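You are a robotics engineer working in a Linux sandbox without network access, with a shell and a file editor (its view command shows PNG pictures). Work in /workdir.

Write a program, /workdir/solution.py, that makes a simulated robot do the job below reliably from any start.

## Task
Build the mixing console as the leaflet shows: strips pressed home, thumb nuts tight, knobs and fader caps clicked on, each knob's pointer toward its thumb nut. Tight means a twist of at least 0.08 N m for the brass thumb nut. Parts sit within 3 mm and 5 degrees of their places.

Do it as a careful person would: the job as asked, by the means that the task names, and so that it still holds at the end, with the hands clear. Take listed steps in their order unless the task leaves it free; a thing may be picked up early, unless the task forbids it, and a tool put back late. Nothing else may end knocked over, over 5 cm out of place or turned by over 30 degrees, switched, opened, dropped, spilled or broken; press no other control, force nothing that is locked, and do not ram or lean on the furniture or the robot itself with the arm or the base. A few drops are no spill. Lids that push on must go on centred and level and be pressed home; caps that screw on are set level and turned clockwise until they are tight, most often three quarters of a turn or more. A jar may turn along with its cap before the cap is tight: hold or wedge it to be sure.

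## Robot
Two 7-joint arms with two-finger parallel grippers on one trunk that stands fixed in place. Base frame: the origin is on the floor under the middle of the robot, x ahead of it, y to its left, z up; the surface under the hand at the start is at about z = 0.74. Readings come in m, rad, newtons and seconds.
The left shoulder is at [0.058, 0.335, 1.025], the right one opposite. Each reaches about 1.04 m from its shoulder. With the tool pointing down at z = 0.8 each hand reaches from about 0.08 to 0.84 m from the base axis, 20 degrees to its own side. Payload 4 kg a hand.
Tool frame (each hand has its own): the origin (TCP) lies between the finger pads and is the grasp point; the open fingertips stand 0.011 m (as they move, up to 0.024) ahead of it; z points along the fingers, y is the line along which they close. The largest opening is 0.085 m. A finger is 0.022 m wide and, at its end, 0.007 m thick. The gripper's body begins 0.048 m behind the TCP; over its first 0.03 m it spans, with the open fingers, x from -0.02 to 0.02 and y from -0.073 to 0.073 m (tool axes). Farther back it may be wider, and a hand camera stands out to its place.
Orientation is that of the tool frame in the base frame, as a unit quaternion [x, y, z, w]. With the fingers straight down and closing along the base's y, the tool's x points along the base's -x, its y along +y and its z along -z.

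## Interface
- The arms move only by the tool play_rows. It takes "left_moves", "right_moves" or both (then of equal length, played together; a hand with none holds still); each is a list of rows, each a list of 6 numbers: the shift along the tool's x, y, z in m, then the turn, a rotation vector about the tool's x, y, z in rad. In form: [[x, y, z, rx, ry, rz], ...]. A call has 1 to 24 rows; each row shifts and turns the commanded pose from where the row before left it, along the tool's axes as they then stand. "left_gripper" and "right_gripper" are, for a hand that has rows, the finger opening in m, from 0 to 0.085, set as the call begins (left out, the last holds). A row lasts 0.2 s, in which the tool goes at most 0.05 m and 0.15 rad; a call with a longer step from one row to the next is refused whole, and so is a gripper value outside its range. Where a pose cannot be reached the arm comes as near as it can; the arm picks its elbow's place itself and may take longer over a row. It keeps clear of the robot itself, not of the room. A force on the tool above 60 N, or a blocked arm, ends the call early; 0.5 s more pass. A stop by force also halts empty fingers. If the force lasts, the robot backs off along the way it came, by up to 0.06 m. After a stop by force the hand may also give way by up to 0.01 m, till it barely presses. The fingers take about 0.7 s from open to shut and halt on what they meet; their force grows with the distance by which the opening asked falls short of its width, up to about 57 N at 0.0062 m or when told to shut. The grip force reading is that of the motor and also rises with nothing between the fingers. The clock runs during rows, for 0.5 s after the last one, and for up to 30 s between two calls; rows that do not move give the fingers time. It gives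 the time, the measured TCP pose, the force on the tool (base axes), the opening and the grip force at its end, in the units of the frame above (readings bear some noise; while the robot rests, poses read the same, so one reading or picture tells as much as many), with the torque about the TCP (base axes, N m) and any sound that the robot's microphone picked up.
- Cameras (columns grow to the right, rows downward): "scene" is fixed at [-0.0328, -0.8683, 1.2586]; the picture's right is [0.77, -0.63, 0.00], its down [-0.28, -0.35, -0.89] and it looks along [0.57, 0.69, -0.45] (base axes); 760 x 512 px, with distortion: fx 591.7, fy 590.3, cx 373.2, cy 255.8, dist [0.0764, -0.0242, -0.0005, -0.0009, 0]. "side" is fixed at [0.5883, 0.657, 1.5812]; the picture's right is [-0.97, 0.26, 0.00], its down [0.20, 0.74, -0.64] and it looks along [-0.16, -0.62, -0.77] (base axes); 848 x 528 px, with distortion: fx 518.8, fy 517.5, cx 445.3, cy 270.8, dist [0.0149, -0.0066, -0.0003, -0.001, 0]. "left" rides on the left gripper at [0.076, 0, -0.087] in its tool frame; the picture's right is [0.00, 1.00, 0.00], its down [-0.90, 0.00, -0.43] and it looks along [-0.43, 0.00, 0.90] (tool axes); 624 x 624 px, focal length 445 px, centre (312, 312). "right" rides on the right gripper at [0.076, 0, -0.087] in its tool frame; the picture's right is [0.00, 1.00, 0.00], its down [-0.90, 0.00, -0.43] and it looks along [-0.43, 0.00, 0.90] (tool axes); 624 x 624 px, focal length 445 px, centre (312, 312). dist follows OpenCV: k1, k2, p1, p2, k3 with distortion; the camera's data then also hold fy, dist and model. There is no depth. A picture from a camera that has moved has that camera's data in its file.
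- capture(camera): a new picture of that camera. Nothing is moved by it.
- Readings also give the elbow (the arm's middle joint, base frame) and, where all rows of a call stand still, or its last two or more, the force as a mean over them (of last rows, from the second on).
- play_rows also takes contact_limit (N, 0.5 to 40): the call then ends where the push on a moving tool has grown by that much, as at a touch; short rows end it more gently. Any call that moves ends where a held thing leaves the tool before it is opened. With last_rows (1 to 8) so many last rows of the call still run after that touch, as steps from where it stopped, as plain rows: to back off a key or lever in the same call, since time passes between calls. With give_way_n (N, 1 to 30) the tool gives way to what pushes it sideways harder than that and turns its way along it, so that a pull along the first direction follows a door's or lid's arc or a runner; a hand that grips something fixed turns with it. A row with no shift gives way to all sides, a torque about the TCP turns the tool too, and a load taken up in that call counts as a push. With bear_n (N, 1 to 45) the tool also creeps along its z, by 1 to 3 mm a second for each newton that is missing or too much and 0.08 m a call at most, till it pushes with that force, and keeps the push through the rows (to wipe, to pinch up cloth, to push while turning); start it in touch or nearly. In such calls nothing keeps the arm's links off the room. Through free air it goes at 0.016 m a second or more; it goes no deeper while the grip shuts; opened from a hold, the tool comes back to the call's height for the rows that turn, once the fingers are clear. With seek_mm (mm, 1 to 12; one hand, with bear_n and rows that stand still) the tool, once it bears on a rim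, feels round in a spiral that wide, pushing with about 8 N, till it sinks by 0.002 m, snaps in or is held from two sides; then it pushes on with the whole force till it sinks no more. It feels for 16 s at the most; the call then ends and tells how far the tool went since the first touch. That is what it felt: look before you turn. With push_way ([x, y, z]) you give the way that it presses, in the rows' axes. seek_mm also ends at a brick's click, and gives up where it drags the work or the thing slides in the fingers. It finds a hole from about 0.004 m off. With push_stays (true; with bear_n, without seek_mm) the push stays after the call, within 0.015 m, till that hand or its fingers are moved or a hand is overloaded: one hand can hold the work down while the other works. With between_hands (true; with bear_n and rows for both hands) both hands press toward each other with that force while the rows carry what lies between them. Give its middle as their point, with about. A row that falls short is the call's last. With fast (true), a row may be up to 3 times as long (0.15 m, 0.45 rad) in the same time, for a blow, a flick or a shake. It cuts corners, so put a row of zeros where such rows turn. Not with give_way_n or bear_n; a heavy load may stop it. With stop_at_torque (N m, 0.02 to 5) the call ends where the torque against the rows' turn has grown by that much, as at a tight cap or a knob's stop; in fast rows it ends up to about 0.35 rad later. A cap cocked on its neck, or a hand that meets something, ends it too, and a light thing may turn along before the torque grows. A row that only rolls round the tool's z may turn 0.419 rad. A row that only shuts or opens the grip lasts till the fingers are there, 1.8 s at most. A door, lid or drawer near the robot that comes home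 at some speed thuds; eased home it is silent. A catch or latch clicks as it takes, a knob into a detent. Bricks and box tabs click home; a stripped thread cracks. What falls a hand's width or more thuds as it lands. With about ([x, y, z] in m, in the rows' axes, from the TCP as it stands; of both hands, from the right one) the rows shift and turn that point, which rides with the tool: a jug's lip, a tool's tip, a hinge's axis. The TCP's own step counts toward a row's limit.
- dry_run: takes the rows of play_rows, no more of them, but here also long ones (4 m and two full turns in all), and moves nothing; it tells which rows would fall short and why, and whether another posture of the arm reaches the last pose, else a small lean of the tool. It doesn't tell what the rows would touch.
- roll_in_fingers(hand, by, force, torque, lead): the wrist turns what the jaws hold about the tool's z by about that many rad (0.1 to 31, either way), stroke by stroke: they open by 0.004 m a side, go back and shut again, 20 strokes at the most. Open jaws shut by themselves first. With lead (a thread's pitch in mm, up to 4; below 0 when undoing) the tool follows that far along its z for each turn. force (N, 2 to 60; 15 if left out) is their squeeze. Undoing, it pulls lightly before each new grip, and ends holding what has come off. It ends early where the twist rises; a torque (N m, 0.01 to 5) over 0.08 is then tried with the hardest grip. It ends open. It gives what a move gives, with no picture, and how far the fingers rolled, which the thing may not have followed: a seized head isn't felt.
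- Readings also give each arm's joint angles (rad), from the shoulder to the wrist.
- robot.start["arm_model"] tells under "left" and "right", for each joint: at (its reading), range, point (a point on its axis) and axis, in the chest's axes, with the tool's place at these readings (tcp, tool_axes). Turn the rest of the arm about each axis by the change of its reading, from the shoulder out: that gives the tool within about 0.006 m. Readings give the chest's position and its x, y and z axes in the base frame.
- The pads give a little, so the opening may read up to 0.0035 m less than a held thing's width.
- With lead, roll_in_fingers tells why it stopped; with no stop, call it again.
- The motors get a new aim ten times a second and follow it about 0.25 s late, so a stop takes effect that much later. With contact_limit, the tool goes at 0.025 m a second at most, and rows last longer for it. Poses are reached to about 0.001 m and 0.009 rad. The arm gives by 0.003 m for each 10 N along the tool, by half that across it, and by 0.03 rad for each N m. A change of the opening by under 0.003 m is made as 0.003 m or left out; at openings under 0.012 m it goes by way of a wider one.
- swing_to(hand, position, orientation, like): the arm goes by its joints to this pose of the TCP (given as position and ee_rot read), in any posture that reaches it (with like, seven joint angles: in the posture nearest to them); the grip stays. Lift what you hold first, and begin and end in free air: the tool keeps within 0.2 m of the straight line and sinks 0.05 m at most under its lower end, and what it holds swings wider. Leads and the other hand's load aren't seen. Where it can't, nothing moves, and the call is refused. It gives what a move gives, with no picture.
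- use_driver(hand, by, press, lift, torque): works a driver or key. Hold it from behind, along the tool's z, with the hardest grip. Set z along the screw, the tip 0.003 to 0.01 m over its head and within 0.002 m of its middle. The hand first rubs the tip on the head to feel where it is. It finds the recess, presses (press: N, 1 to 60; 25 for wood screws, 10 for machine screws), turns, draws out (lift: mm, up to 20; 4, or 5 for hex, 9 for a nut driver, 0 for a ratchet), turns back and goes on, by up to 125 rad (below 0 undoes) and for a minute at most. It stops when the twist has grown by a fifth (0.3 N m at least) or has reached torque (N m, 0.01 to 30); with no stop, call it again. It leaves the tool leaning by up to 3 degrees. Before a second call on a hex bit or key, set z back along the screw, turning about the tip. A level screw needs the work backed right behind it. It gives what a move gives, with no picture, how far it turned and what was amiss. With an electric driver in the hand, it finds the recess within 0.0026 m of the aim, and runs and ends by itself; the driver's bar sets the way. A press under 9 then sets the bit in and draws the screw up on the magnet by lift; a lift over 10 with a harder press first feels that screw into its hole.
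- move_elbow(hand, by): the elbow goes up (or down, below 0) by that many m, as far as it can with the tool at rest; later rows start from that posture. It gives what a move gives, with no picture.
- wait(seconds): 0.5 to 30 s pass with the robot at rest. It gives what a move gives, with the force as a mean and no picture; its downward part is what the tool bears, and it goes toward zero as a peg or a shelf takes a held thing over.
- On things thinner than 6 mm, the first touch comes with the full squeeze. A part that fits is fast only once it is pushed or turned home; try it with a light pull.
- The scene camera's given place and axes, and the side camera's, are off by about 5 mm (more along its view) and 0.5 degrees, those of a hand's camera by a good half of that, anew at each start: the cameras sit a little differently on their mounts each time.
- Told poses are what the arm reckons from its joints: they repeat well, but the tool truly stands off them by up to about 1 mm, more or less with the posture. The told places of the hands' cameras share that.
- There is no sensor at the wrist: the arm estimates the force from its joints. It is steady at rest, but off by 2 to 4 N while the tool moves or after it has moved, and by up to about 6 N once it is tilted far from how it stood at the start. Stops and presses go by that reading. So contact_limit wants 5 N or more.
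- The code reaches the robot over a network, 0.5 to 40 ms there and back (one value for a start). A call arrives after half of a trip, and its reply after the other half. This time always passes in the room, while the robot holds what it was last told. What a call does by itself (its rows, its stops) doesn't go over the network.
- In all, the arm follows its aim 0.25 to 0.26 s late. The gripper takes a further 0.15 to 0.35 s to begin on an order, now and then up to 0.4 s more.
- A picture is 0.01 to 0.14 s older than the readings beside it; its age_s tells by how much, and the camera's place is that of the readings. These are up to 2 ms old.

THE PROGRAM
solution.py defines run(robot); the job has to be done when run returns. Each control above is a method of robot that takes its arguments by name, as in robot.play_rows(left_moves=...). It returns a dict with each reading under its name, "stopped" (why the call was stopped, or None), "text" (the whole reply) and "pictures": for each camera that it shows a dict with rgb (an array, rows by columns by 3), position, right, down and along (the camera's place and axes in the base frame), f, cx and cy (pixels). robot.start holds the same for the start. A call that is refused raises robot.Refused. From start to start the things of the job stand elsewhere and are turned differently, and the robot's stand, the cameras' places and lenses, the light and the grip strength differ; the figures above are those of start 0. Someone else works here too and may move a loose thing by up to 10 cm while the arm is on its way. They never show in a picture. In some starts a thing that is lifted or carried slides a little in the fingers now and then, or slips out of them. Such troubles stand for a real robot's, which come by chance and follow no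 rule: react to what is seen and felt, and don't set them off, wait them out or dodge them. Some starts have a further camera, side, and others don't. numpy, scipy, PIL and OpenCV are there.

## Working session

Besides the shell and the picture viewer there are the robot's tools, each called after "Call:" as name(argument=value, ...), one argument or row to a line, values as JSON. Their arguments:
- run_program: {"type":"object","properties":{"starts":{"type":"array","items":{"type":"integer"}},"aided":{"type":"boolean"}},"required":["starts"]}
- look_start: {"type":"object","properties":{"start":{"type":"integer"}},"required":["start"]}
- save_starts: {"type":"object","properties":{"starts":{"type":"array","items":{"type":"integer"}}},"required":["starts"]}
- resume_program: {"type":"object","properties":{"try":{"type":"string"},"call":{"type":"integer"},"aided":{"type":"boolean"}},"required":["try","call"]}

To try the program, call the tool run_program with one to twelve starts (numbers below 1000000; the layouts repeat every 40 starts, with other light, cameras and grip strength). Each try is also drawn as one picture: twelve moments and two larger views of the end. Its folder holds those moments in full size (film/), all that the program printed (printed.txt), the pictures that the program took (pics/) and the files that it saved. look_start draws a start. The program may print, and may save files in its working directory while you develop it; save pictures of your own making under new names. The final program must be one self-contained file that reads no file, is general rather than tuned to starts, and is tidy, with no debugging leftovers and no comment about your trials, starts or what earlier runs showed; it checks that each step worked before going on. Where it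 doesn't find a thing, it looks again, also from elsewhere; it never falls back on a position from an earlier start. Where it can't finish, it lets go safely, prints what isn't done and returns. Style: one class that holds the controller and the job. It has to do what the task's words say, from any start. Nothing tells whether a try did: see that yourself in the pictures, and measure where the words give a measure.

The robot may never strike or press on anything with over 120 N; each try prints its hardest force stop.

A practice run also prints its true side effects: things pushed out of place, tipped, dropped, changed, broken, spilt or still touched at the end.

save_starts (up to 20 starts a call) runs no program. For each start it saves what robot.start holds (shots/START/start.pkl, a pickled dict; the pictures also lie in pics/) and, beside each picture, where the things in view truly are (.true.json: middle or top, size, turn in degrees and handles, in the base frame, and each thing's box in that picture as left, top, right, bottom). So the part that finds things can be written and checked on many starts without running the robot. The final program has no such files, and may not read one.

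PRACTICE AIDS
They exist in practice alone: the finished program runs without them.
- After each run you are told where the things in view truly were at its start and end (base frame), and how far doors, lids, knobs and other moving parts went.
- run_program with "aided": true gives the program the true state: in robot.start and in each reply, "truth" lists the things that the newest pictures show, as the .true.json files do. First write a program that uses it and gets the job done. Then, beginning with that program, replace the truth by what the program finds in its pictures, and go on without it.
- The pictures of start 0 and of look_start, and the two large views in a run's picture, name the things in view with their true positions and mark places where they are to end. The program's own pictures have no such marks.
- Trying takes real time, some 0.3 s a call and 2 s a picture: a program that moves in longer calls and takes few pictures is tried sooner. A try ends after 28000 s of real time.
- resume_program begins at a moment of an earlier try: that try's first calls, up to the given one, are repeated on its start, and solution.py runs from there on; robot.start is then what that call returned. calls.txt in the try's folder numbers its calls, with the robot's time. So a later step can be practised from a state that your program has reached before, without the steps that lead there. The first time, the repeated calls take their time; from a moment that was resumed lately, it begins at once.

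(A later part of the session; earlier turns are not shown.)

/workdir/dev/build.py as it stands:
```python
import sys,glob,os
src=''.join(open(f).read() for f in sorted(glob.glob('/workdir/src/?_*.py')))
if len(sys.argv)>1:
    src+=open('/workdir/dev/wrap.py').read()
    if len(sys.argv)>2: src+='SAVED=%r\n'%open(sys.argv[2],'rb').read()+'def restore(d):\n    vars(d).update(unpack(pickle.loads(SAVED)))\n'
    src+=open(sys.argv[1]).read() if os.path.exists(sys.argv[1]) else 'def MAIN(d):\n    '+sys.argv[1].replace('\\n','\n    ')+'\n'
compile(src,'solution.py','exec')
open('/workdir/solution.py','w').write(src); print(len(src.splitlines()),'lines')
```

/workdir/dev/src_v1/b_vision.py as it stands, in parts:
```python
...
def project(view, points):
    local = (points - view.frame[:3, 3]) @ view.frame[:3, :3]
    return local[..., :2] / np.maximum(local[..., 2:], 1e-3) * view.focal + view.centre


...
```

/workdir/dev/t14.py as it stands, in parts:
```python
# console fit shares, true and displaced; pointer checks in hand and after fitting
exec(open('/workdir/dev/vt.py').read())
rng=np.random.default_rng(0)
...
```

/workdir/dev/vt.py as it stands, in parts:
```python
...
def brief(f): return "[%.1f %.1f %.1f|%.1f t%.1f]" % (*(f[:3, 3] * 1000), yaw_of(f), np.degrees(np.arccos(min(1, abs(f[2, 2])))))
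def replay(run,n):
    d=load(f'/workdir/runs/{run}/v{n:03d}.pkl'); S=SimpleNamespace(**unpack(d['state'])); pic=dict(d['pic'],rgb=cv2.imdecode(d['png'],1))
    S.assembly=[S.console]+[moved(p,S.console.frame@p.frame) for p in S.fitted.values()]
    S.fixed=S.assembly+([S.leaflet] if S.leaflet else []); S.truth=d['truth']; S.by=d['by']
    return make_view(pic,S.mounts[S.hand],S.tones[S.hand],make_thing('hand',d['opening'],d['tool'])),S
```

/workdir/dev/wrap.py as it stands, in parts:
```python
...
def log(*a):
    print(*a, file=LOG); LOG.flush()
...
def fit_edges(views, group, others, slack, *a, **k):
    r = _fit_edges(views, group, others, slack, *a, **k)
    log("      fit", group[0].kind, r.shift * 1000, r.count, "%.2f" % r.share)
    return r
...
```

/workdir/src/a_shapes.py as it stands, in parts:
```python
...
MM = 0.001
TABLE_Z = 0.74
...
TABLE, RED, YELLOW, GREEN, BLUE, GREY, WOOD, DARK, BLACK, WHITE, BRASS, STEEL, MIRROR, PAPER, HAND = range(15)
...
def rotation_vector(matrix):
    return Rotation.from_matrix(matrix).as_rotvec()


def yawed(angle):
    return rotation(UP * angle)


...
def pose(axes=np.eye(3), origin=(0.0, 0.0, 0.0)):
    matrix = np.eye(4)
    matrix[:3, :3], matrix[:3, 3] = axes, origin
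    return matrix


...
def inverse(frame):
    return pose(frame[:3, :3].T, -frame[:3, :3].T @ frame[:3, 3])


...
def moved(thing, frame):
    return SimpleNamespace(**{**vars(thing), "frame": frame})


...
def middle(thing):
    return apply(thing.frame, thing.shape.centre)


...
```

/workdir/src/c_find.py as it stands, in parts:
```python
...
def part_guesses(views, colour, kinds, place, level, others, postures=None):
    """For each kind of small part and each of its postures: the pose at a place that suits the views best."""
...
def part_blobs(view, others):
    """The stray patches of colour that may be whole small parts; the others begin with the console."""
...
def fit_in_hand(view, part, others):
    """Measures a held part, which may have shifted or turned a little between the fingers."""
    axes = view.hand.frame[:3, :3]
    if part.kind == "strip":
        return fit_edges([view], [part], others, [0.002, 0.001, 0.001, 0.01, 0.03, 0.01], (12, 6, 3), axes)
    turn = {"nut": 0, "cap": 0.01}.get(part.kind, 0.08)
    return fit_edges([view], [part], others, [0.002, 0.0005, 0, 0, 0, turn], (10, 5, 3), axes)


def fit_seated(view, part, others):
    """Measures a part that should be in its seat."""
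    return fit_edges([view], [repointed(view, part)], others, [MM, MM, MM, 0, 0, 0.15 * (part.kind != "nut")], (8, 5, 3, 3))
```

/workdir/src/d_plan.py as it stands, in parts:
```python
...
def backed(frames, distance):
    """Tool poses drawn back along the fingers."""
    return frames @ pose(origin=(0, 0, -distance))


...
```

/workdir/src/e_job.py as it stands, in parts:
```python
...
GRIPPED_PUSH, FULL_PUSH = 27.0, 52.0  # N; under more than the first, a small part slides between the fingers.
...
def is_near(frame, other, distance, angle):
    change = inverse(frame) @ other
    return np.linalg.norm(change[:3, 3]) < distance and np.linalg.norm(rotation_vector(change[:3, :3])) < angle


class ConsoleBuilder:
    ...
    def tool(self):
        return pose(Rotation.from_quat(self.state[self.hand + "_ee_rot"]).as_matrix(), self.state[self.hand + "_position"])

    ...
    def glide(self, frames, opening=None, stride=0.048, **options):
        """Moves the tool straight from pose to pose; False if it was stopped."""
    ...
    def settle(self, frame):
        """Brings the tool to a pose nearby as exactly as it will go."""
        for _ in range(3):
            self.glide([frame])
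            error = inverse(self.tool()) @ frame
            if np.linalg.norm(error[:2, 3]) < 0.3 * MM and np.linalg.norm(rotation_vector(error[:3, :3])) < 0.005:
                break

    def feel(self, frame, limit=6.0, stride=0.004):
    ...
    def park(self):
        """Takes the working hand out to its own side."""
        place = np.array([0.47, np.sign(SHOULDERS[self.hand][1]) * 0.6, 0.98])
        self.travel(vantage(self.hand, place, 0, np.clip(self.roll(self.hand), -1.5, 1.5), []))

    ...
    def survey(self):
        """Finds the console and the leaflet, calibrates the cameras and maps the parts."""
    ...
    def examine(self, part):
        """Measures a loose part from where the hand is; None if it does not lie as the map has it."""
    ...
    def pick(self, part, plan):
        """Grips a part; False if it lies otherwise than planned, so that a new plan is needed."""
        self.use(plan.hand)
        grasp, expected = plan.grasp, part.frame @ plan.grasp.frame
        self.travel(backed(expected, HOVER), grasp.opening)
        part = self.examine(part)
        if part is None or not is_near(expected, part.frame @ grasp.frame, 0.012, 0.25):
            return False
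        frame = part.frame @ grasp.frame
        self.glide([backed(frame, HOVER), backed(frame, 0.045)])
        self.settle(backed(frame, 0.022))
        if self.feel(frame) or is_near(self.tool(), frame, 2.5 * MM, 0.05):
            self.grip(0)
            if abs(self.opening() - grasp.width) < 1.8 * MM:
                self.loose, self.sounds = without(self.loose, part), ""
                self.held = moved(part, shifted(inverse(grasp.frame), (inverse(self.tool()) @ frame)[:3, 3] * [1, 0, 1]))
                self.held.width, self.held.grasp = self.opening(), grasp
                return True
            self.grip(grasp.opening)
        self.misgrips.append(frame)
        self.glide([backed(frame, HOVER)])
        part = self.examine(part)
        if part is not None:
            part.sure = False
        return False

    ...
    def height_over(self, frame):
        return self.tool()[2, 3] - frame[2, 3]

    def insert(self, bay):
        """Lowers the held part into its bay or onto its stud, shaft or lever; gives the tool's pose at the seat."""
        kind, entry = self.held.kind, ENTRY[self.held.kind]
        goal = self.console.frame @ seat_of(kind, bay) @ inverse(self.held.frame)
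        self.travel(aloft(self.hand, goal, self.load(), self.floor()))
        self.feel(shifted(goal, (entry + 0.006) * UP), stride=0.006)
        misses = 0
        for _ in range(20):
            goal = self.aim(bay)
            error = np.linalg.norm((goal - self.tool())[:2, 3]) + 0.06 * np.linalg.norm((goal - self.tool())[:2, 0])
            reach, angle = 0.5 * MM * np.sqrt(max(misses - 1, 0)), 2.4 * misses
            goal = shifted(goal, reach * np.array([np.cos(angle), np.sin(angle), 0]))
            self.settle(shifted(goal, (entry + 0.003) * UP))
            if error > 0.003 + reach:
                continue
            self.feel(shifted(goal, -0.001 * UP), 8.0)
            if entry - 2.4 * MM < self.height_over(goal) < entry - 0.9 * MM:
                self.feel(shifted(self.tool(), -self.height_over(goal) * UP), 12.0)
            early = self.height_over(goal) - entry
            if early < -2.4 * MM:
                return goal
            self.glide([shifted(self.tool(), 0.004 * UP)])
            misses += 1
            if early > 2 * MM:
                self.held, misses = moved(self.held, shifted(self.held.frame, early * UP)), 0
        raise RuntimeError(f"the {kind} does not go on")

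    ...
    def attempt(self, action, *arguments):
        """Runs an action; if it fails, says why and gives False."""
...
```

```bash
cd /workdir; grep -E "twist|crack" runs/017_start*/log.txt | cut -c1-400 | head -20; cat > dev/summ.py <<'E'
import sys,re,glob
for f in sys.argv[1:]:
    L=open(f+'/log.txt').read().split('== bring ')
    out=[]
    for b in L[1:]:
        name=b.split(' call')[0]; name=''.join(w[0] for w in name.split()[:-1])+name.split()[-1][0].upper()
        aims=b.count('  aim '); picks=b.count(' pick ')
        seat=re.findall(r'PIC v\d+ check_seat\n(?:      fit.*\n)+',b)
        share=[s.strip().split('\n')[-1].split()[-1] for s in seat]
        fl=''.join(k for k,w in (('I','INSPECT'),('R','REPLAN'),('!','!! attempt'),('T','TWIST'),('P','PRESS_TOP')) for _ in range(b.count(w)))
        out.append(f"{name}:{picks}p{aims}a{fl}"+('/'+','.join(s[1:] for s in share) if share else ''))
    print(f.split('/')[-1],' '.join(out))
E
python3 dev/summ.py runs/017_start*
```

```text
runs/017_start0/log.txt:   c193 t466 r n0  [670.9 -2.9 824.9|133.1 t0.6] w31.7 [ 0.  -0.6  0.4] q0.5,1.2,0.2 r1.26/1.32 ['fingers rolled: 8.762', 'strokes: 5', 'stopped: the twist at the wrist rose to the torque asked for']
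runs/017_start0/log.txt:   c231 t703 r n0  [671.3 -44.8 823.8|-166.6 t1.1] w30.7 [-0.8 -0.5 -0.9] q0.4,1.1,-0.0 r0.22/0.21 ['fingers rolled: 7.418', 'strokes: 5', 'stopped: the twist at the wrist rose to the torque asked for']
runs/017_start0/log.txt:   c253 t909 r n0  [671.8 -86.8 822.2|-172.7 t0.5] w31.4 [ 1.6 -1.2 -0.3] q0.4,1.0,-0.0 r0.26/0.26 ['fingers rolled: 7.418', 'strokes: 5', 'stopped: the twist at the wrist rose to the torque asked for']
runs/017_start0/log.txt:   c289 t1144 r n0  [673.0 -128.7 822.7|178.2 t0.6] w30.1 [ 0.4  0.5 -0.8] q0.3,1.0,0.0 r0.34/0.35 ['fingers rolled: 6.51', 'strokes: 5', 'stopped: the twist at the wrist rose to the torque asked for']
runs/017_start4/log.txt:   c181 t444 r n0  [408.1 110.7 824.5|-151.0 t0.9] w31.7 [-0.3 -0.1  0.5] q0.8,0.8,-0.1 r0.47/0.41 ['fingers rolled: 6.964', 'strokes: 5', 'stopped: the twist at the wrist rose to the torque asked for']
runs/017_start4/log.txt:   c224 t674 r n0  [448.9 101.3 821.6|176.1 t0.6] w30.7 [-0.2  0.3 -0.2] q0.9,0.9,0.1 r0.89/0.92 ['fingers rolled: 4.73', 'strokes: 4', 'stopped: the twist at the wrist rose to the torque asked for']
runs/017_start4/log.txt:   c246 t877 l n0  [489.1 92.0 825.8|83.5 t1.2] w31.4 [ 1.3 -0.4  1.1] q0.2,0.7,-0.4 r0.90/1.20 ['fingers rolled: 4.555', 'strokes: 4', 'stopped: the twist at the wrist rose to the torque asked for']
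runs/017_start4/log.txt:   c268 t1090 r n0  [530.7 81.4 822.7|-139.9 t0.5] w30.7 [-0.3  1.8  0.6] q0.7,1.0,-0.1 r0.08/0.01 ['fingers rolled: 6.964', 'strokes: 5', 'stopped: the twist at the wrist rose to the torque asked for']
runs/017_start7/log.txt:   c205 t470 r n0  [559.4 151.3 824.3|146.9 t0.6] w30.8 [-0.9  0.5 -0.2] q0.8,1.2,0.1 r1.30/1.34 ['fingers rolled: 5.62', 'strokes: 4', 'stopped: the twist at the wrist rose to the torque asked for']
runs/017_start7/log.txt:   c226 t668 l n0  [562.3 109.8 822.8|16.4 t0.8] w30.4 [-0.7 -1.   0.4] q0.1,0.9,-0.6 r2.00/2.42 ['fingers rolled: 5.603', 'strokes: 4', 'stopped: the twist at the wrist rose to the torque asked for']
runs/017_start7/log.txt:   c249 t883 r n0  [562.3 66.8 825.7|-169.6 t0.4] w30.8 [-0.2  2.7  1.1] q0.7,1.0,-0.0 r0.49/0.49 ['fingers rolled: 7.854', 'strokes: 5', 'stopped: the twist at the wrist rose to the torque asked for']
runs/017_start7/log.txt:   c271 t1096 l n0  [564.6 26.2 822.9|138.5 t1.0] w30.8 [-0.9 -1.8 -1.3] q0.5,0.9,-0.1 r0.11/0.16 ['fingers rolled: 6.964', 'strokes: 5', 'stopped: the twist at the wrist rose to the torque asked for']
runs/017_start8/log.txt:   c219 t510 l n0  [661.6 109.4 824.5|153.9 t0.8] w30.8 [ 1.4 -0.1 -0.8] q0.3,1.0,-0.0 r0.09/0.09 ['fingers rolled: 7.138', 'strokes: 5', 'stopped: the twist at the wrist rose to the torque asked for']
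runs/017_start8/log.txt:   c241 t716 l n0  [663.2 68.0 822.6|136.8 t0.8] w30.0 [1.7 0.4 0.9] q0.4,1.0,-0.1 r0.32/0.35 ['fingers rolled: 6.51', 'strokes: 5', 'stopped: the twist at the wrist rose to the torque asked for']
runs/017_start8/log.txt:   c263 t926 r n0  [664.0 26.1 821.4|-166.4 t1.2] w30.8 [-0.3  0.9  1.5] q0.5,1.2,0.0 r0.29/0.30 ['fingers rolled: 7.522', 'strokes: 5', 'stopped: the twist at the wrist rose to the torque asked for']
runs/017_start8/log.txt:   c285 t1137 r n0  [664.6 -15.7 823.5|143.7 t0.7] w30.8 [-0.7  0.   1.8] q0.5,1.1,0.1 r1.06/1.12 ['fingers rolled: 8.308', 'strokes: 5', 'stopped: the twist at the wrist rose to the torque asked for']
017_start0 sR:2p1a/.96 sY:1p1a/.98 sG:2p1a/.81 sB:1p1a/.94 nR:1p1a/.91 nY:2p1a/.91 nG:1p1a/.90 nB:2p1a/.94 lkR:1p1a/.94 lkY:1p2a/.96 lkG:2p1a/.97 lkB:2p1a/.95 skR:1p1a/.96 skY:1p1a/.97 skG:1p1a/.91 skB:1p1a/.87 cR:1p1a/.99 cY:1p1a/.98 cG:2p1a/.00 cB:2p1a/.96
017_start4 sR:2p1a/.90 sY:1p2a/.92 sG:2p1a/.83 sB:1p1a/.91 nR:1p1a/.97 nY:1p0a! nY:1p1aI/.91 nG:1p1a/.86 nB:1p1a/.68 lkR:1p1a/.91 lkY:1p1a/.99 lkG:1p1a/.95 lkB:1p3a/.93 skR:1p1a/.96 skY:1p1a/.92 skG:1p1a/.92 skB:1p1a/.88 cR:1p1a/.00 cY:2p1aIR/.99 cG:2p1a/.00 cB:1p1a/.00
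017_start7 sR:2p1aP/.98 sY:1p1a/.99 sG:2p1a/.81 sB:1p1a/.97 nR:1p1a/.86 nY:1p1a/.87 nG:1p1a/.91 nB:1p1a/.88 lkR:2p1a/.93 lkY:1p1a/.97 lkG:1p1a/.94 lkB:1p1a/.93 skR:1p1a/.97 skY:1p1a/.96 skG:1p1a/.93 skB:1p6a/.90 cR:1p1a/.99 cY:1p1a/.99 cG:1p2a/.98 cB:2p1a/.99
017_start8 sR:2p1a/.88 sY:2p1a/.97 sG:2p1a/.76 sB:2p1a/.94 nR:1p1a/.89 nY:1p1a/.90 nG:1p1a/.94 nB:1p1a/.88 lkR:1p1a/.95 lkY:2p1a/.96 lkG:1p1a/.95 lkB:1p1a/.94 skR:1p1a/.00 skY:1p1a/.94 skG:1p1a/.91 skB:1p1a/.91 cR:1p1a/.98 cY:1p1a/.94 cG:1p1a/.97 cB:1p1a/.96
```

```bash
cd /workdir; awk '/== bring strip blue/,/== bring nut red/' runs/017_start7/log.txt | cut -c1-200 | tail -5; grep -n -B32 -A25 PRESS_TOP runs/017_start7/log.txt | cut -c1-190
```

```text
   c184 t263 l n1  [466.5 22.5 864.5|-177.6 t0.2] w15.2 [-2.1 -0.8 -1. ] q0.6,0.7,-0.1 r-0.73/-0.69 
   c185 PIC v030 check_seat
      fit console [-0.1 -0.  -0.   0.   0.  -0.7] 746 0.65
      fit strip [ 0.3  0.2  0.3  0.  -0.   4.3] 276 0.97
== bring nut red call 185 real 352
66-   c53 t115 r n4  [462.5 146.4 882.7|2.1 t0.6] w6.8 [-1.2  0.4 -1. ] q0.7,0.9,-0.5 r-2.09/-2.31 
67-   c54 t116 r n3 L [461.9 147.5 866.0|2.1 t0.3] w6.8 [-0.1  0.5 -0.1] q0.7,1.0,-0.5 r-2.08/-2.30 
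68-   c55 PIC v018 aim
69-      fit console [-0.2  0.4  0.5 -0.  -0.  -1. ] 302 0.99
70-      fit strip [-0.6  0.4 -0.4  0.3 -2.9  4. ] 152 0.97
71-  aim ('[460.9 146.8 821.0|2.3 t0.2]', 'held', '[-23.3 0.4 70.5|90.2 t0.2]')
72-   c56 t117 r n1  [460.7 146.4 864.4|2.5 t0.3] w6.8 [-0.2  0.1 -0.3] q0.7,1.0,-0.5 r-2.08/-2.31 
73-   c57 t118 r n1  [460.6 147.0 862.2|2.1 t0.4] w6.8 [-0.5 -0.3 -0.1] q0.7,1.0,-0.5 r-2.08/-2.31 
74-   c58 t118 r n1  [461.6 147.5 863.8|2.1 t0.4] w6.8 [-0.8  0.   0.1] q0.7,1.0,-0.5 r-2.08/-2.31 
75-   c59 t120 r n11 L [460.4 147.5 856.1|2.5 t0.4] w6.8 [-0.7  1.8 -0.9] q0.7,1.0,-0.5 r-2.07/-2.31 ['stopped in row 5 (right hand): the force on the tool changed by as much as was asked; t
76-   c60 t121 r n1  [461.4 147.0 853.3|2.4 t0.1] w6.8 [-1.4  0.9 -0.8] q0.7,1.0,-0.5 r-2.08/-2.31 
77-   c61 t122 r n1  [460.8 146.5 850.0|2.4 t0.1] w6.8 [-1.2  1.2 -0.7] q0.7,1.0,-0.5 r-2.07/-2.31 
78-   c62 t122 r n1  [461.1 146.2 847.6|2.4 t0.1] w6.8 [-0.2  1.3 -0.1] q0.7,1.0,-0.5 r-2.07/-2.31 
79-   c63 t123 r n1  [461.2 146.3 844.6|2.4 t0.1] w6.8 [-1.1  0.7 -0.7] q0.7,1.0,-0.5 r-2.07/-2.31 
80-   c64 t124 r n1  [460.9 146.2 841.6|2.4 t0.1] w6.8 [-0.9  1.3 -1.1] q0.7,1.0,-0.5 r-2.07/-2.31 
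81-   c65 t124 r n1  [461.2 146.3 838.8|2.4 t0.1] w6.8 [-1.   0.5 -0.6] q0.7,1.0,-0.5 r-2.07/-2.31 
82-   c66 t125 r n1  [460.4 146.0 836.4|2.3 t0.1] w6.8 [-1.1  1.7 -0.9] q0.7,1.0,-0.5 r-2.06/-2.31 
83-   c67 t126 r n1  [460.7 146.0 833.2|2.3 t0.2] w6.8 [-0.8  2.5 -0.8] q0.7,1.0,-0.5 r-2.06/-2.31 
84-   c68 t127 r n1  [460.7 146.0 829.7|2.3 t0.1] w6.8 [-1.5  0.8 -1.3] q0.7,1.0,-0.5 r-2.06/-2.31 
85-   c69 t127 r n1  [460.1 145.9 827.1|2.3 t0.0] w6.8 [-1.4  2.1 -0.7] q0.7,1.0,-0.5 r-2.06/-2.31 
86-   c70 t128 r n1  [460.3 146.1 823.6|2.4 t0.3] w6.8 [ 0.2  2.9 -2.8] q0.7,1.0,-0.5 r-2.06/-2.31 
87-   c71 t129 r n1  [460.4 146.2 822.2|2.5 t0.2] w6.8 [-1.5  3.2  1.2] q0.7,1.0,-0.5 r-2.06/-2.31 
88-   c72 t130 r n1  [460.5 146.6 822.1|2.4 t0.0] w6.8 [-2.1  1.4  5.8] q0.7,1.0,-0.5 r-2.06/-2.31 
89-   c73 t130 r n1  [460.5 146.6 822.1|2.4 t0.1] w6.8 [-2.   1.   9.8] q0.7,1.0,-0.5 r-2.06/-2.31 
90-   c74 t131 r n1  [460.3 146.7 822.0|2.4 t0.4] w6.8 [-1.9  0.8 14. ] q0.7,1.0,-0.5 r-2.06/-2.31 
91-   c75 t132 r n1  [460.3 146.9 822.1|2.4 t0.4] w6.8 [-2.3  0.2 17. ] q0.7,1.0,-0.5 r-2.06/-2.31 
92-   c76 t132 r n1  [460.2 146.8 822.0|2.4 t0.5] w6.8 [-2.3  1.3 20.5] q0.7,1.0,-0.5 r-2.05/-2.31 
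93-   c77 t133 r n1  [460.2 147.0 822.0|2.4 t0.5] w6.8 [-2.7 -0.5 25.1] q0.7,1.0,-0.5 r-2.05/-2.30 
94-   c78 t134 r n1  [460.2 146.9 821.9|2.4 t0.6] w6.8 [-2.5  0.1 29. ] q0.7,1.0,-0.5 r-2.06/-2.31 
95-   c79 t135 r n1  [460.5 146.5 822.3|2.5 t0.2] w6.8 [-2.2  2.9  2.7] q0.7,1.0,-0.5 r-2.06/-2.31 
96-   c80 t137 r n1  [460.6 146.4 822.3|2.5 t0.3] w15.2 [-1.   1.6 -0.3] q0.7,1.0,-0.5 r-2.06/-2.32 
97-   c81 t138 r n1  [460.9 146.1 864.9|2.5 t0.3] w15.2 [-0.4  2.1  1.8] q0.7,1.0,-0.5 r-2.08/-2.32 
98: PRESS_TOP
99-   c82 t139 r n1  [460.4 146.2 865.2|2.5 t0.1] w0.0 [-0.7  1.3  0.4] q0.7,1.0,-0.5 r-2.08/-2.31 
100-   c83 t139 r n1  [461.4 147.4 850.1|2.5 t0.1] w0.0 [1.2 0.7 0.7] q0.7,1.0,-0.5 r-2.07/-2.31 
101-   c84 t140 r n1  [461.0 147.0 849.0|2.5 t0.1] w0.0 [ 0.6  0.3 -0.3] q0.7,1.0,-0.5 r-2.07/-2.31 
102-   c85 t141 r n1  [460.4 147.9 849.3|2.5 t0.1] w0.0 [ 0.2  0.  -0.4] q0.7,1.0,-0.5 r-2.07/-2.31 
103-   c86 t142 r n4 L [461.5 147.5 840.2|2.4 t0.3] w0.0 [-0.9  0.2  4.8] q0.7,1.0,-0.5 r-2.07/-2.31 
104-   c87 t143 r n1  [461.4 147.7 840.2|2.4 t0.2] w0.0 [-1.1 -0.3  8.8] q0.7,1.0,-0.5 r-2.07/-2.31 
105-   c88 t144 r n1  [461.7 148.2 839.9|2.4 t0.1] w0.0 [-1.7 -1.1 13.1] q0.7,1.0,-0.5 r-2.07/-2.31 
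106-   c89 t144 r n1  [461.6 148.2 839.9|2.4 t0.2] w0.0 [-2.3 -0.8 16.7] q0.7,1.0,-0.5 r-2.07/-2.31 
107-   c90 t145 r n1  [461.5 148.6 839.8|2.4 t0.2] w0.0 [-3.2 -1.7 21.2] q0.7,1.0,-0.5 r-2.06/-2.31 
108-   c91 t146 r n1  [461.1 148.9 840.0|2.3 t0.3] w0.0 [-3.4 -2.2 25.2] q0.7,1.0,-0.5 r-2.06/-2.30 
109-   c92 t147 r n1  [460.8 148.8 839.9|2.3 t0.6] w0.0 [-3.8 -1.9 29.2] q0.7,1.0,-0.5 r-2.06/-2.30 
110-   c93 t147 r n1  [461.0 147.6 838.9|2.3 t0.7] w0.0 [-4.2 -3.1 32.1] q0.7,1.0,-0.5 r-2.06/-2.31 ['heard: snap']
111-   c94 t148 r n1  [461.2 147.8 839.0|2.3 t0.1] w0.0 [-2.2 -0.1  9.5] q0.7,1.0,-0.5 r-2.06/-2.31 
112-   c95 t149 r n1  [460.6 147.1 863.5|2.3 t0.5] w30.0 [-0.5 -0.1  0.9] q0.7,1.0,-0.5 r-2.08/-2.31 
113-   c96 PIC v019 check_seat
114-      fit console [ 0.2  0.2  0.   0.  -0.   0.1] 278 0.73
115-      fit strip [-0.5 -0.  -0.1  0.   0.   0.8] 390 0.98
116-== bring strip yellow call 96 real 228
117- pick strip [513.3 233.0 740.0|-86.9 t0.0] left tool [490.3 231.7 811.3|-176.9 t0.0] rest None
118-   c97 t155 r n20  [470.8 -599.9 982.1|-126.7 t0.4] w30.0 [0.4 1.1 0.7] q-0.5,0.5,0.1 r-1.54/-1.50 
119-   c98 t160 l n17  [490.5 231.3 881.3|-176.8 t0.0] w21.2 [ 0.3 -0.1 -2. ] q0.1,0.5,-0.1 r-0.36/-0.29 
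120-   c99 PIC v020 examine
121-      fit strip [-0.7  0.7 -0.  -0.7  0.7 -1. ] 345 1.00
122-  take_in 0.4s - [('cap', 2, '[424.2 394.3 740.0|66.9 t0.0]', True, np.float64(0.25)), ('large knob', 4, '[320.6 203.8 740.0|6.0 t0.0]', True, np.float64(0.26))] + [('cap', 2, '[423.4 39
123-  examine [512.6 233.7 740.0|-86.9 t0.1]
```

```bash
cd /workdir; cat runs/*/log.txt | grep -oE "'stopped[^']*'" | sed -E 's/[0-9]+/N/g' | cut -c1-150 | sort | uniq -c; cat runs/*/log.txt | grep -oE "'heard[^']*'" | sort | uniq -c; cat runs/*/log.txt | grep -oE "\['[a-z][^']*'" | grep -vE "stopped|heard|fingers rolled" | sed -E 's/[0-9]+/N/g'| sort | uniq -c | sort -rn | head -20
```

```text
     10 'stopped in row N (left hand): the force on the tool changed by as much as was asked; the commanded pose now l'
    105 'stopped in row N (left hand): the force on the tool changed by as much as was asked; the commanded pose now li'
      2 'stopped in row N (left hand): the held thing left the tool; the commanded pose is now the measured one'
      7 'stopped in row N (right hand): the force on the tool changed by as much as was asked; the commanded pose now '
    110 'stopped in row N (right hand): the force on the tool changed by as much as was asked; the commanded pose now l'
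      1 'stopped in row N (right hand): the force on the tool passed its limit at N N (the readings are from after the'
      4 'stopped in row N (right hand): the held thing left the tool; the commanded pose is now the measured one'
     26 'stopped: the twist at the wrist rose to the torque asked for'
      1 'heard: pop'
    108 'heard: snap'
      1 'heard: snap, snap'
     32 'heard: thud'
      4 'heard: thud, thud'
      1 'heard: thud, thud, thud'
    123 ['stops so far: N, the hardest at N N'
```

```bash
cd /workdir; grep -n -A32 "== bring cap yellow" runs/017_start4/log.txt | cut -c1-190;  grep -A62 "== bring small knob blue" runs/017_start7/log.txt | grep -v "fit console" | cut -c1-170 | tail -42
```

```text
703:== bring cap yellow call 488 real 1573
704- pick cap [502.0 443.1 740.0|138.4 t0.0] left tool [502.0 443.1 768.1|-131.6 t0.0] rest None
705-   c489 t1378 r n16  [469.2 -599.8 979.8|177.7 t0.3] w22.1 [0.7 0.2 3.3] q-0.3,0.5,0.4 r-0.73/-0.53 
706-   c490 t1381 l n10  [502.5 444.4 838.1|-131.6 t0.3] w24.8 [-0.7  0.2  1.2] q-0.1,0.6,0.2 r-0.46/-0.61 
707-   c491 PIC v079 examine
708-  examine None
709- REPLAN
710- INSPECT cap 2 [502.0 443.1 740.0|138.4 t0.0] False 0.00
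711-   c492 t1385 l n14  [500.9 442.6 846.9|-46.0 t0.3] w84.8 [0.3 1.4 1.2] q0.1,0.6,0.6 r-1.67/-2.09 
712-   c493 PIC v080 look_at
713-   c494 t1389 l n18  [502.5 443.8 848.9|-166.3 t0.2] w84.8 [0.3 0.7 2.5] q-0.2,0.6,0.0 r0.03/-0.00 
714-   c495 PIC v081 look_at
715-   c496 t1394 l n18  [501.7 443.3 847.1|73.4 t0.2] w84.8 [0.9 1.3 2.2] q-0.6,0.7,-0.5 r1.74/2.10 
716-   c497 PIC v082 look_at
717- inspected [('cap', 2, '[501.1 441.0 740.0|140.2 t0.0]')]
718- pick cap [501.1 441.0 740.0|140.2 t0.0] left tool [501.1 441.0 768.1|-129.8 t0.0] rest None
719-   c498 t1401 l n23  [501.8 440.6 836.3|-129.8 t0.1] w25.7 [ 1.1 -0.6  3.1] q-0.1,0.6,0.2 r-0.48/-0.65 
720-   c499 PIC v083 examine
721-      fit cap [  0.2   0.3  -0.    0.   -0.  -11.4] 151 0.91
722-  examine [500.6 441.4 740.0|140.8 t0.0]
723-   c500 t1403 l n2  [501.5 442.1 813.8|-129.4 t0.1] w25.7 [-0.4 -0.7  1. ] q-0.1,0.6,0.2 r-0.47/-0.65 
724-   c501 t1403 l n1  [499.2 440.6 789.6|-129.4 t0.1] w25.7 [2.1 1.3 2.5] q-0.1,0.7,0.2 r-0.46/-0.65 
725-   c502 t1404 l n1  [501.3 441.4 791.0|-129.1 t0.1] w25.7 [0.4 1.3 0.9] q-0.1,0.7,0.2 r-0.47/-0.66 
726-   c503 t1405 l n1  [500.4 442.2 789.8|-129.1 t0.4] w25.7 [1.4 1.  0.2] q-0.1,0.7,0.2 r-0.46/-0.64 
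727-   c504 t1406 l n6 L [500.3 440.7 768.3|-129.3 t0.1] w25.7 [1.4 0.2 4.7] q-0.1,0.7,0.2 r-0.45/-0.65 
728-   c505 t1408 l n1  [500.3 440.8 768.4|-129.3 t0.1] w13.9 [1.4 0.3 4.5] q-0.1,0.7,0.2 r-0.45/-0.65 
729-   c506 t1409 l n3 L [500.9 440.6 788.9|-129.3 t0.1] w13.9 [-1.  -0.5  0.6] q-0.1,0.7,0.2 r-0.46/-0.65 
730-   c507 t1414 l n23  [416.2 -37.5 852.3|76.8 t0.2] w13.9 [0.2 1.5 0.8] q0.5,0.7,-0.5 r0.66/1.00 
731-   c508 t1415 l n3 L [417.6 -37.3 838.0|76.4 t0.1] w13.9 [ 0.4 -0.3  3.2] q0.5,0.8,-0.5 r0.67/1.01 
732-   c509 PIC v084 aim
733-      fit console [-0.8  0.8  0.3  0.   0.   1.7] 645 0.65
734-      fit cap [-1.6 -0.7 -0.   0.   0.  -2.2] 62 0.98
735-      fit strip [ 0.3 -0.2  0.  -0.   0.   0.7] 95 0.81
   c476 PIC v066 aim
      fit small knob [   3.1   -0.4    0.    -0.    -0.  -153.9] 33 0.60
      fit strip [ 0.1  0.  -0.   0.  -0.   2.1] 199 0.97
  aim ('[494.4 22.5 824.4|173.4 t0.0]', 'held', '[3.2 -0.4 28.3|-98.8 t0.0]')
   c477 t1354 r n2  [495.8 22.4 839.5|173.6 t0.4] w15.2 [4.  0.1 3.4] q0.7,0.8,0.1 r0.74/0.80 
   c478 t1355 r n1  [493.8 23.2 839.5|173.6 t0.1] w15.2 [3.  1.7 7.1] q0.7,0.8,0.1 r0.74/0.80 
   c479 t1356 r n1  [493.8 23.2 839.5|173.6 t0.2] w15.2 [ 0.9  0.7 10.2] q0.7,0.8,0.1 r0.74/0.80 
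   c480 PIC v067 aim
      fit small knob [  0.1   0.3   0.   -0.   -0.  -53.2] 29 0.62
      fit strip [ 0.1  0.  -0.   0.  -0.   1.9] 186 0.82
  aim ('[494.4 22.8 824.1|170.4 t0.0]', 'held', '[3.3 -0.1 28.3|-101.9 t0.0]')
   c481 t1358 r n1  [493.9 23.4 839.5|169.9 t0.1] w15.2 [-0.4  1.4 12.8] q0.7,0.8,0.1 r0.80/0.86 
   c482 t1358 r n1  [494.0 23.4 839.5|170.4 t0.2] w15.2 [-2.   0.6 15.7] q0.7,0.8,0.1 r0.79/0.85 
   c483 t1359 r n1  [493.9 23.2 839.5|170.4 t0.4] w15.2 [-3.6  1.  19.1] q0.7,0.8,0.1 r0.78/0.85 
   c484 PIC v068 aim
      fit small knob [  0.2   0.1   0.    0.   -0.  -49.6] 31 0.67
      fit strip [ 0.1  0.  -0.   0.  -0.   2.3] 163 0.73
  aim ('[494.5 23.2 824.1|167.5 t0.0]', 'held', '[3.5 0.0 28.3|-104.7 t0.0]')
   c485 t1361 r n1  [493.9 23.6 839.5|167.6 t0.2] w15.2 [-4.1  0.4 23.6] q0.7,0.8,0.1 r0.83/0.91 
   c486 t1362 r n1  [494.0 23.5 839.5|167.6 t0.0] w15.2 [-5.5  0.3 26.6] q0.7,0.8,0.1 r0.83/0.90 
   c487 t1362 r n1  [494.0 23.5 839.5|167.7 t0.0] w15.2 [-6.9  0.5 29.7] q0.7,0.8,0.1 r0.83/0.90 
   c488 PIC v069 aim
      fit small knob [ -0.3   0.    0.   -0.   -0.  -25. ] 30 0.64
      fit strip [ 0.1  0.   0.   0.  -0.   2.1] 161 0.72
  aim ('[494.4 23.4 824.1|166.1 t0.0]', 'held', '[3.2 0.0 28.3|-106.1 t0.0]')
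   c489 t1364 r n1  [494.2 23.5 839.5|166.1 t0.2] w15.2 [-7.7  0.8 32.1] q0.7,0.8,0.1 r0.85/0.93 
   c490 t1365 r n5 L [494.6 23.9 839.7|166.1 t0.3] w15.2 [0.6 1.4 3.9] q0.7,0.8,0.1 r0.85/0.93 ['stopped in row 3 (right hand): the force on the tool changed by as much a
   c491 t1366 r n1  [494.6 23.3 842.9|166.2 t0.3] w15.2 [0.3 1.7 2.4] q0.7,0.8,0.1 r0.85/0.92 
   c492 PIC v070 aim
      fit small knob [ -2.4   0.1   0.   -0.   -0.  -25.5] 37 0.80
      fit strip [ 0.   0.   0.   0.  -0.   1.7] 168 0.74
  aim ('[497.0 22.2 829.3|164.6 t0.0]', 'held', '[0.8 0.1 33.5|-107.6 t0.0]')
   c493 t1368 r n1  [497.3 21.8 842.9|164.7 t0.3] w15.2 [-0.5  1.9  3.2] q0.7,0.8,0.1 r0.87/0.94 
   c494 t1369 r n1  [497.0 23.4 843.3|164.3 t0.5] w15.2 [0.3 1.4 3. ] q0.8,0.8,0.1 r0.88/0.97 
   c495 t1369 r n1  [497.1 21.7 842.6|164.7 t0.3] w15.2 [1.  0.9 2.6] q0.7,0.8,0.1 r0.87/0.94 
   c496 PIC v071 aim
      fit small knob [ -0.3   0.1   0.   -0.   -0.  -13.7] 41 0.85
      fit strip [ 0.1  0.   0.   0.  -0.   1.8] 162 0.72
  aim ('[497.2 22.9 829.3|163.8 t0.0]', 'held', '[0.6 0.2 33.5|-108.4 t0.0]')
   c497 t1371 r n1  [497.1 22.8 841.8|163.8 t0.3] w15.2 [-0.3  1.4  2.2] q0.7,0.8,0.1 r0.88/0.97 
   c498 t1373 r n4 L [497.2 22.8 831.0|163.8 t0.2] w15.2 [1.  0.7 3.5] q0.7,0.8,0.1 r0.88/0.97 ['stopped in row 4 (right hand): the force on the tool changed by as much a
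   c499 t1374 r n1  [497.5 23.0 830.9|163.8 t0.2] w15.2 [0.2 0.  8.1] q0.7,0.8,0.1 r0.88/0.97 
```

```bash
cd /workdir; cat dev/sh.py; grep -A24 "== bring small knob blue" runs/017_start7/log.txt | cut -c1-170;  grep -A85 "== bring small knob blue" runs/017_start7/log.txt | tail -24 | cut -c1-170; cat > dev/crop.py <<'E'
exec(open('/workdir/dev/vt.py').read())
# crop.py out run n,n,.. [half] : crops round the fingers with the held part's overlay
out,run,ns=sys.argv[1:4]; half=int(sys.argv[4]) if len(sys.argv)>4 else 70
ims=[]
for n in map(int,ns.split(',')):
    v,S=replay(run,n)
    p=v.hand.frame@S.held.frame[:,3] if S.held else v.hand.frame@np.array([0,0,0.07,1])
    c=np.clip(project(v,p[:3]).astype(int),half,624-half)
    im=cv2.resize(v.rgb.astype(np.uint8)[c[1]-half:c[1]+half,c[0]-half:c[0]+half,::-1],(420,420),interpolation=cv2.INTER_CUBIC)
    cv2.putText(im,str(n),(5,20),0,0.7,(255,0,255),2); ims.append(im)
while len(ims)%3: ims.append(ims[0]*0)
cv2.imwrite(out,np.vstack([np.hstack(ims[i:i+3]) for i in range(0,len(ims),3)]))
E
python3 dev/crop.py dev/o.png 017_start7 65,66,69,70,71,72
```

```text
import sys,pickle,cv2,numpy as np
# usage: sh.py out cols scale run:n run:n ...
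out,cols,scale=sys.argv[1],int(sys.argv[2]),float(sys.argv[3]); ims=[]
for a in sys.argv[4:]:
    r,n=a.split(':'); r=r if 'start' in r else r.replace('_','_start')
    for k in n.split(','):
        d=pickle.load(open(f'/workdir/runs/{r}/v{int(k):03d}.pkl','rb')); im=cv2.imdecode(d['png'],1)[:,:,::-1].copy()
        im=cv2.resize(im,None,fx=scale,fy=scale,interpolation=cv2.INTER_AREA); cv2.putText(im,f'{r} v{k} {d["by"]}',(4,14),0,0.45,(255,0,255),1); ims.append(im)
while len(ims)%cols: ims.append(ims[0]*0)
cv2.imwrite(out,np.vstack([np.hstack(ims[i:i+cols]) for i in range(0,len(ims),cols)]))
== bring small knob blue call 464 real 1554
 pick small knob [466.0 -449.7 740.0|150.0 t0.0] right tool [466.0 -449.7 768.1|60.0 t0.0] rest None
   c465 t1337 r n18  [465.7 -448.9 838.6|59.9 t0.3] w27.6 [-1.3  1.3  1.3] q0.1,0.6,0.6 r1.37/1.82 
   c466 PIC v065 examine
      fit small knob [ 0.3  0.2  0.   0.  -0.  13.7] 119 0.96
  examine [464.8 -449.0 740.0|153.8 t0.0]
   c467 t1339 r n2  [464.9 -449.1 812.7|63.9 t0.2] w27.6 [2.  0.2 2.8] q0.1,0.6,0.5 r1.28/1.76 
   c468 t1340 r n1  [465.5 -449.0 790.1|63.9 t0.3] w27.6 [ 0.6 -0.1  2.4] q0.1,0.7,0.5 r1.25/1.76 
   c469 t1341 r n1  [463.9 -449.4 790.6|63.5 t0.3] w27.6 [ 1.  -0.3  1.6] q0.1,0.7,0.5 r1.24/1.75 
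   c470 t1342 r n1  [464.2 -448.8 788.9|63.9 t0.3] w27.6 [ 1.4 -0.1  2.3] q0.1,0.7,0.5 r1.25/1.76 
   c471 t1344 r n6 L [465.1 -448.9 768.2|63.9 t0.2] w27.6 [-0.1  0.1  2.4] q0.0,0.7,0.5 r1.22/1.75 
   c472 t1345 r n1  [465.1 -449.0 768.3|63.9 t0.4] w15.9 [0.5 0.1 3. ] q0.0,0.7,0.5 r1.21/1.74 
   c473 t1346 r n3 L [464.7 -449.1 789.5|63.9 t0.4] w15.9 [0.2 2.  2.5] q0.1,0.7,0.5 r1.24/1.74 
   c474 t1351 r n21  [497.9 22.7 850.3|-177.9 t0.0] w15.2 [ 1.8 -0.3  1.5] q0.7,0.8,0.0 r0.61/0.65 
   c475 t1352 r n2 L [498.7 21.5 840.0|-177.9 t0.1] w15.2 [0.8 0.4 2.6] q0.7,0.8,0.0 r0.61/0.65 
   c476 PIC v066 aim
      fit console [-0.6  0.3  0.3  0.  -0.   0.3] 1255 0.74
      fit small knob [   3.1   -0.4    0.    -0.    -0.  -153.9] 33 0.60
      fit strip [ 0.1  0.  -0.   0.  -0.   2.1] 199 0.97
  aim ('[494.4 22.5 824.4|173.4 t0.0]', 'held', '[3.2 -0.4 28.3|-98.8 t0.0]')
   c477 t1354 r n2  [495.8 22.4 839.5|173.6 t0.4] w15.2 [4.  0.1 3.4] q0.7,0.8,0.1 r0.74/0.80 
   c478 t1355 r n1  [493.8 23.2 839.5|173.6 t0.1] w15.2 [3.  1.7 7.1] q0.7,0.8,0.1 r0.74/0.80 
   c479 t1356 r n1  [493.8 23.2 839.5|173.6 t0.2] w15.2 [ 0.9  0.7 10.2] q0.7,0.8,0.1 r0.74/0.80 
   c480 PIC v067 aim
      fit console [ 0.  -0.2 -0.3 -0.  -0.  -0.2] 1193 0.71
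   c499 t1374 r n1  [497.5 23.0 830.9|163.8 t0.2] w15.2 [0.2 0.  8.1] q0.7,0.8,0.1 r0.88/0.97 
   c500 t1374 r n1  [497.5 23.0 830.8|163.8 t0.1] w15.2 [-0.5 -0.8 12.5] q0.7,0.8,0.1 r0.88/0.97 
   c501 t1375 r n1  [497.5 23.0 830.7|163.8 t0.3] w15.2 [-2.  -1.9 17.3] q0.7,0.8,0.1 r0.88/0.97 
   c502 t1376 r n1  [497.4 22.9 830.7|163.8 t0.5] w15.2 [-0.7 -1.  21.2] q0.7,0.8,0.1 r0.88/0.97 
   c503 t1376 r n1  [497.0 22.5 829.5|163.8 t0.4] w15.2 [-1.7 -2.  24.9] q0.7,0.8,0.1 r0.88/0.97 ['heard: snap']
   c504 t1377 r n1  [497.2 22.5 829.6|163.8 t0.1] w15.2 [1.2 1.1 6.4] q0.7,0.8,0.1 r0.88/0.96 
   c505 t1378 r n1  [496.6 22.1 827.8|163.8 t0.1] w24.0 [1.7 0.8 3.2] q0.7,0.8,0.1 r0.88/0.96 
   c506 t1379 r n1  [496.2 22.4 873.0|163.8 t0.3] w24.0 [0.  1.2 2.9] q0.7,0.7,0.1 r0.89/0.97 
   c507 PIC v072 check_seat
      fit console [ 0.6 -0.2 -0.4 -0.  -0.   0.2] 1814 0.80
      fit strip [ 0.   0.   0.   0.  -0.   1.4] 270 0.85
      fit small knob [ 0.  -0.1  0.1  0.   0.  -2.1] 109 0.90
== bring cap red call 507 real 1635
 pick cap [503.3 -430.2 740.0|15.0 t0.0] right tool [503.3 -430.2 768.1|105.0 t0.0] rest None
   c508 t1384 r n13  [505.1 -430.0 841.0|105.2 t0.5] w26.8 [-0.6  0.8  3.3] q0.0,0.6,0.4 r0.81/1.11 
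   c509 PIC v073 examine
      fit cap [-0.2  0.5 -0.  -0.  -0.  -1.4] 163 0.98
  examine [504.1 -429.2 740.0|14.9 t0.0]
   c510 t1386 r n2  [503.9 -428.9 812.9|104.5 t0.2] w26.8 [0.5 1.6 3.2] q0.0,0.7,0.4 r0.79/1.11 
   c511 t1387 r n1  [503.8 -428.7 790.3|105.2 t0.1] w26.8 [0.2 1.1 1.9] q0.0,0.7,0.3 r0.77/1.10 
   c512 t1387 r n1  [504.4 -429.5 790.2|105.2 t0.1] w26.8 [-0.1  1.2  2. ] q0.0,0.7,0.3 r0.77/1.10 
   c513 t1388 r n1  [504.4 -429.6 790.2|104.7 t0.4] w26.8 [0.1 1.1 1.4] q0.0,0.7,0.3 r0.77/1.10 
   c514 t1390 r n6 L [504.0 -428.2 767.4|104.7 t0.2] w26.8 [0.7 1.3 2.2] q-0.0,0.7,0.3 r0.76/1.11 
   c515 t1391 r n1  [504.1 -428.2 767.3|104.7 t0.1] w14.0 [0.7 1.4 2.7] q-0.0,0.7,0.3 r0.76/1.11 
```

View /workdir/dev/o.png

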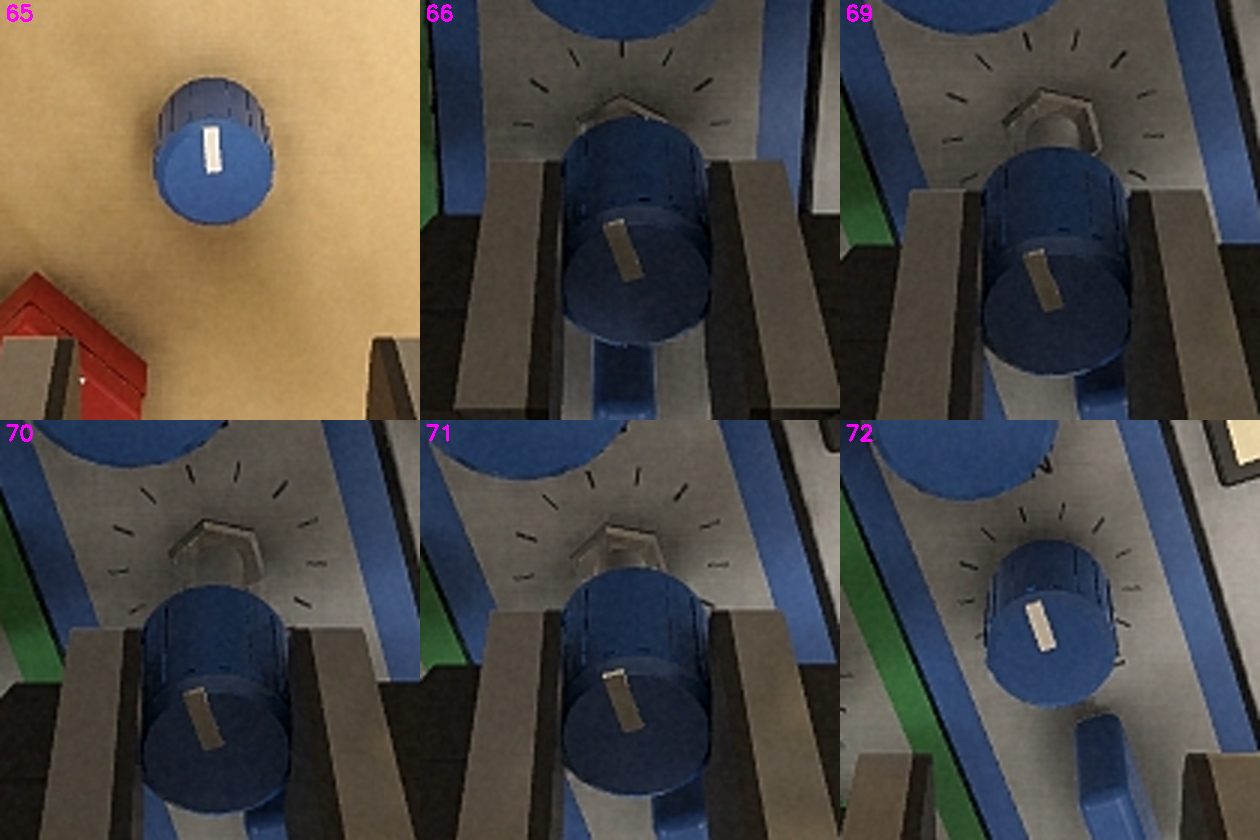

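```bash
cd /workdir; python3 dev/crop.py dev/o.png 017_start4 79,80,83 90; cat > dev/t15.py <<'E'
exec(open('/workdir/dev/vt.py').read())
v,S=replay('017_start4',79)
part=[p for p in S.loose if p.kind=='cap' and p.colour==2][0]
others=S.fixed+[p for p in S.loose if p is not part]
print([(b.colour,b.place) for b in part_blobs(v,others)], middle(part))
for g in part_guesses([v],2,['cap'],middle(part),TABLE_Z,others): print(g.kind,brief(g.frame),g.doubt)
E
python3 dev/t15.py
```

```text
[] [0.502 0.443 0.748]
cap [499.2 440.7 751.9|-41.6 t90.0] 0.3434685278834178
cap [509.9 452.8 751.9|135.0 t90.0] 0.3591293831777135
cap [500.5 440.9 740.0|141.9 t0.0] 0.36157800109118576
cap [500.7 441.1 755.8|-38.1 t0.0] 0.3641956650238226
cap [505.9 435.6 747.0|138.4 t90.0] 0.40313786224595494
cap [494.0 446.2 747.0|-41.6 t90.0] 0.40313786224595494
```

View /workdir/dev/o.png

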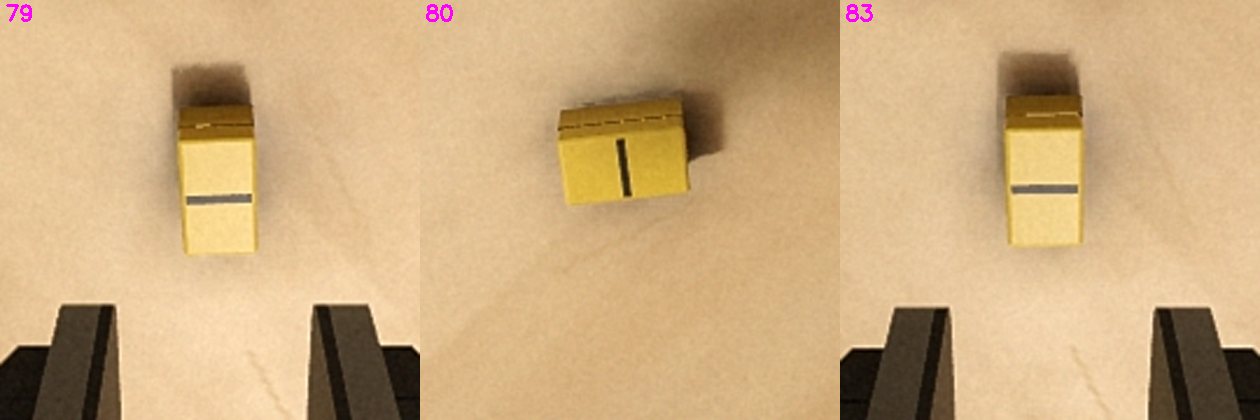

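```bash
cd /workdir; python3 - <<'E'
def sub(f,a,b):
    s=open(f).read(); assert s.count(a)==1,(f,a,s.count(a)); open(f,'w').write(s.replace(a,b))
J='src/e_job.py'
sub(J,'''        """Brings the tool to a pose nearby as exactly as it will go."""
        for _ in range(3):
            self.glide([frame])
            error = inverse(self.tool()) @ frame
            if np.linalg.norm(error[:2, 3]) < 0.3 * MM and np.linalg.norm(rotation_vector(error[:3, :3])) < 0.005:
                break
''','''        """Brings the tool to a pose nearby, as exactly as it will go across the fingers."""
        for _ in range(3):
            self.glide([frame])
            frame = backed(frame, (inverse(self.tool()) @ frame)[2, 3])
            if is_near(self.tool(), frame, 0.3 * MM, 0.005):
                break
''')
sub(J,'''            if entry - 2.4 * MM < self.height_over(goal) < entry - 0.9 * MM:''','''            if min(entry - 2.4 * MM, 0.009) < self.height_over(goal) < entry - 0.9 * MM:''')
sub(J,'''        part = self.examine(part)
        if part is None or not is_near(expected, part.frame @ grasp.frame, 0.012, 0.25):
            return False
''','''        part = self.examine(part)
        if part is None:
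            self.misgrips.append(expected)
        if part is None or not is_near(expected, part.frame @ grasp.frame, 0.012, 0.25):
            return False
''')
sub('src/c_find.py','''    turn = {"nut": 0, "cap": 0.01}.get(part.kind, 0.08)
    return fit_edges([view], [part], others, [0.002, 0.0005, 0, 0, 0, turn], (10, 5, 3), axes)
''','''    turn = {"nut": 0, "cap": 0.01}.get(part.kind, 0.08)
    for _ in range(6):
        fit = fit_edges([view], [part], others, [0.002, 0.0005, 0, 0, 0, turn], (10, 5, 3), axes)
        part = moved(part, fit.frame)
        if abs(fit.shift[5]) < 0.035:
            break
    return fit
''')
E
cat > dev/x2.py <<'E'
def MAIN(d):
    global GRIPPED_PUSH
    d.survey()
    aim0 = d.aim; err = [0]
    def aim(bay):
        g = aim0(bay); seat = g @ d.held.frame
        return seat @ pose(yawed(np.radians(err[0]))) @ inverse(d.held.frame)
    d.aim = aim
    d.attempt(d.bring, "strip", RED)
    for kind, e, push in (("large knob", 12, 27), ("small knob", -9, 8), ("cap", 0, 8)):
        err[0], GRIPPED_PUSH = e, push
        if not d.attempt(d.bring, kind, RED): d.attempt(d.back_off)
    d.park()
E
python3 dev/build.py dev/x2.py
```

```text
1965 lines
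```

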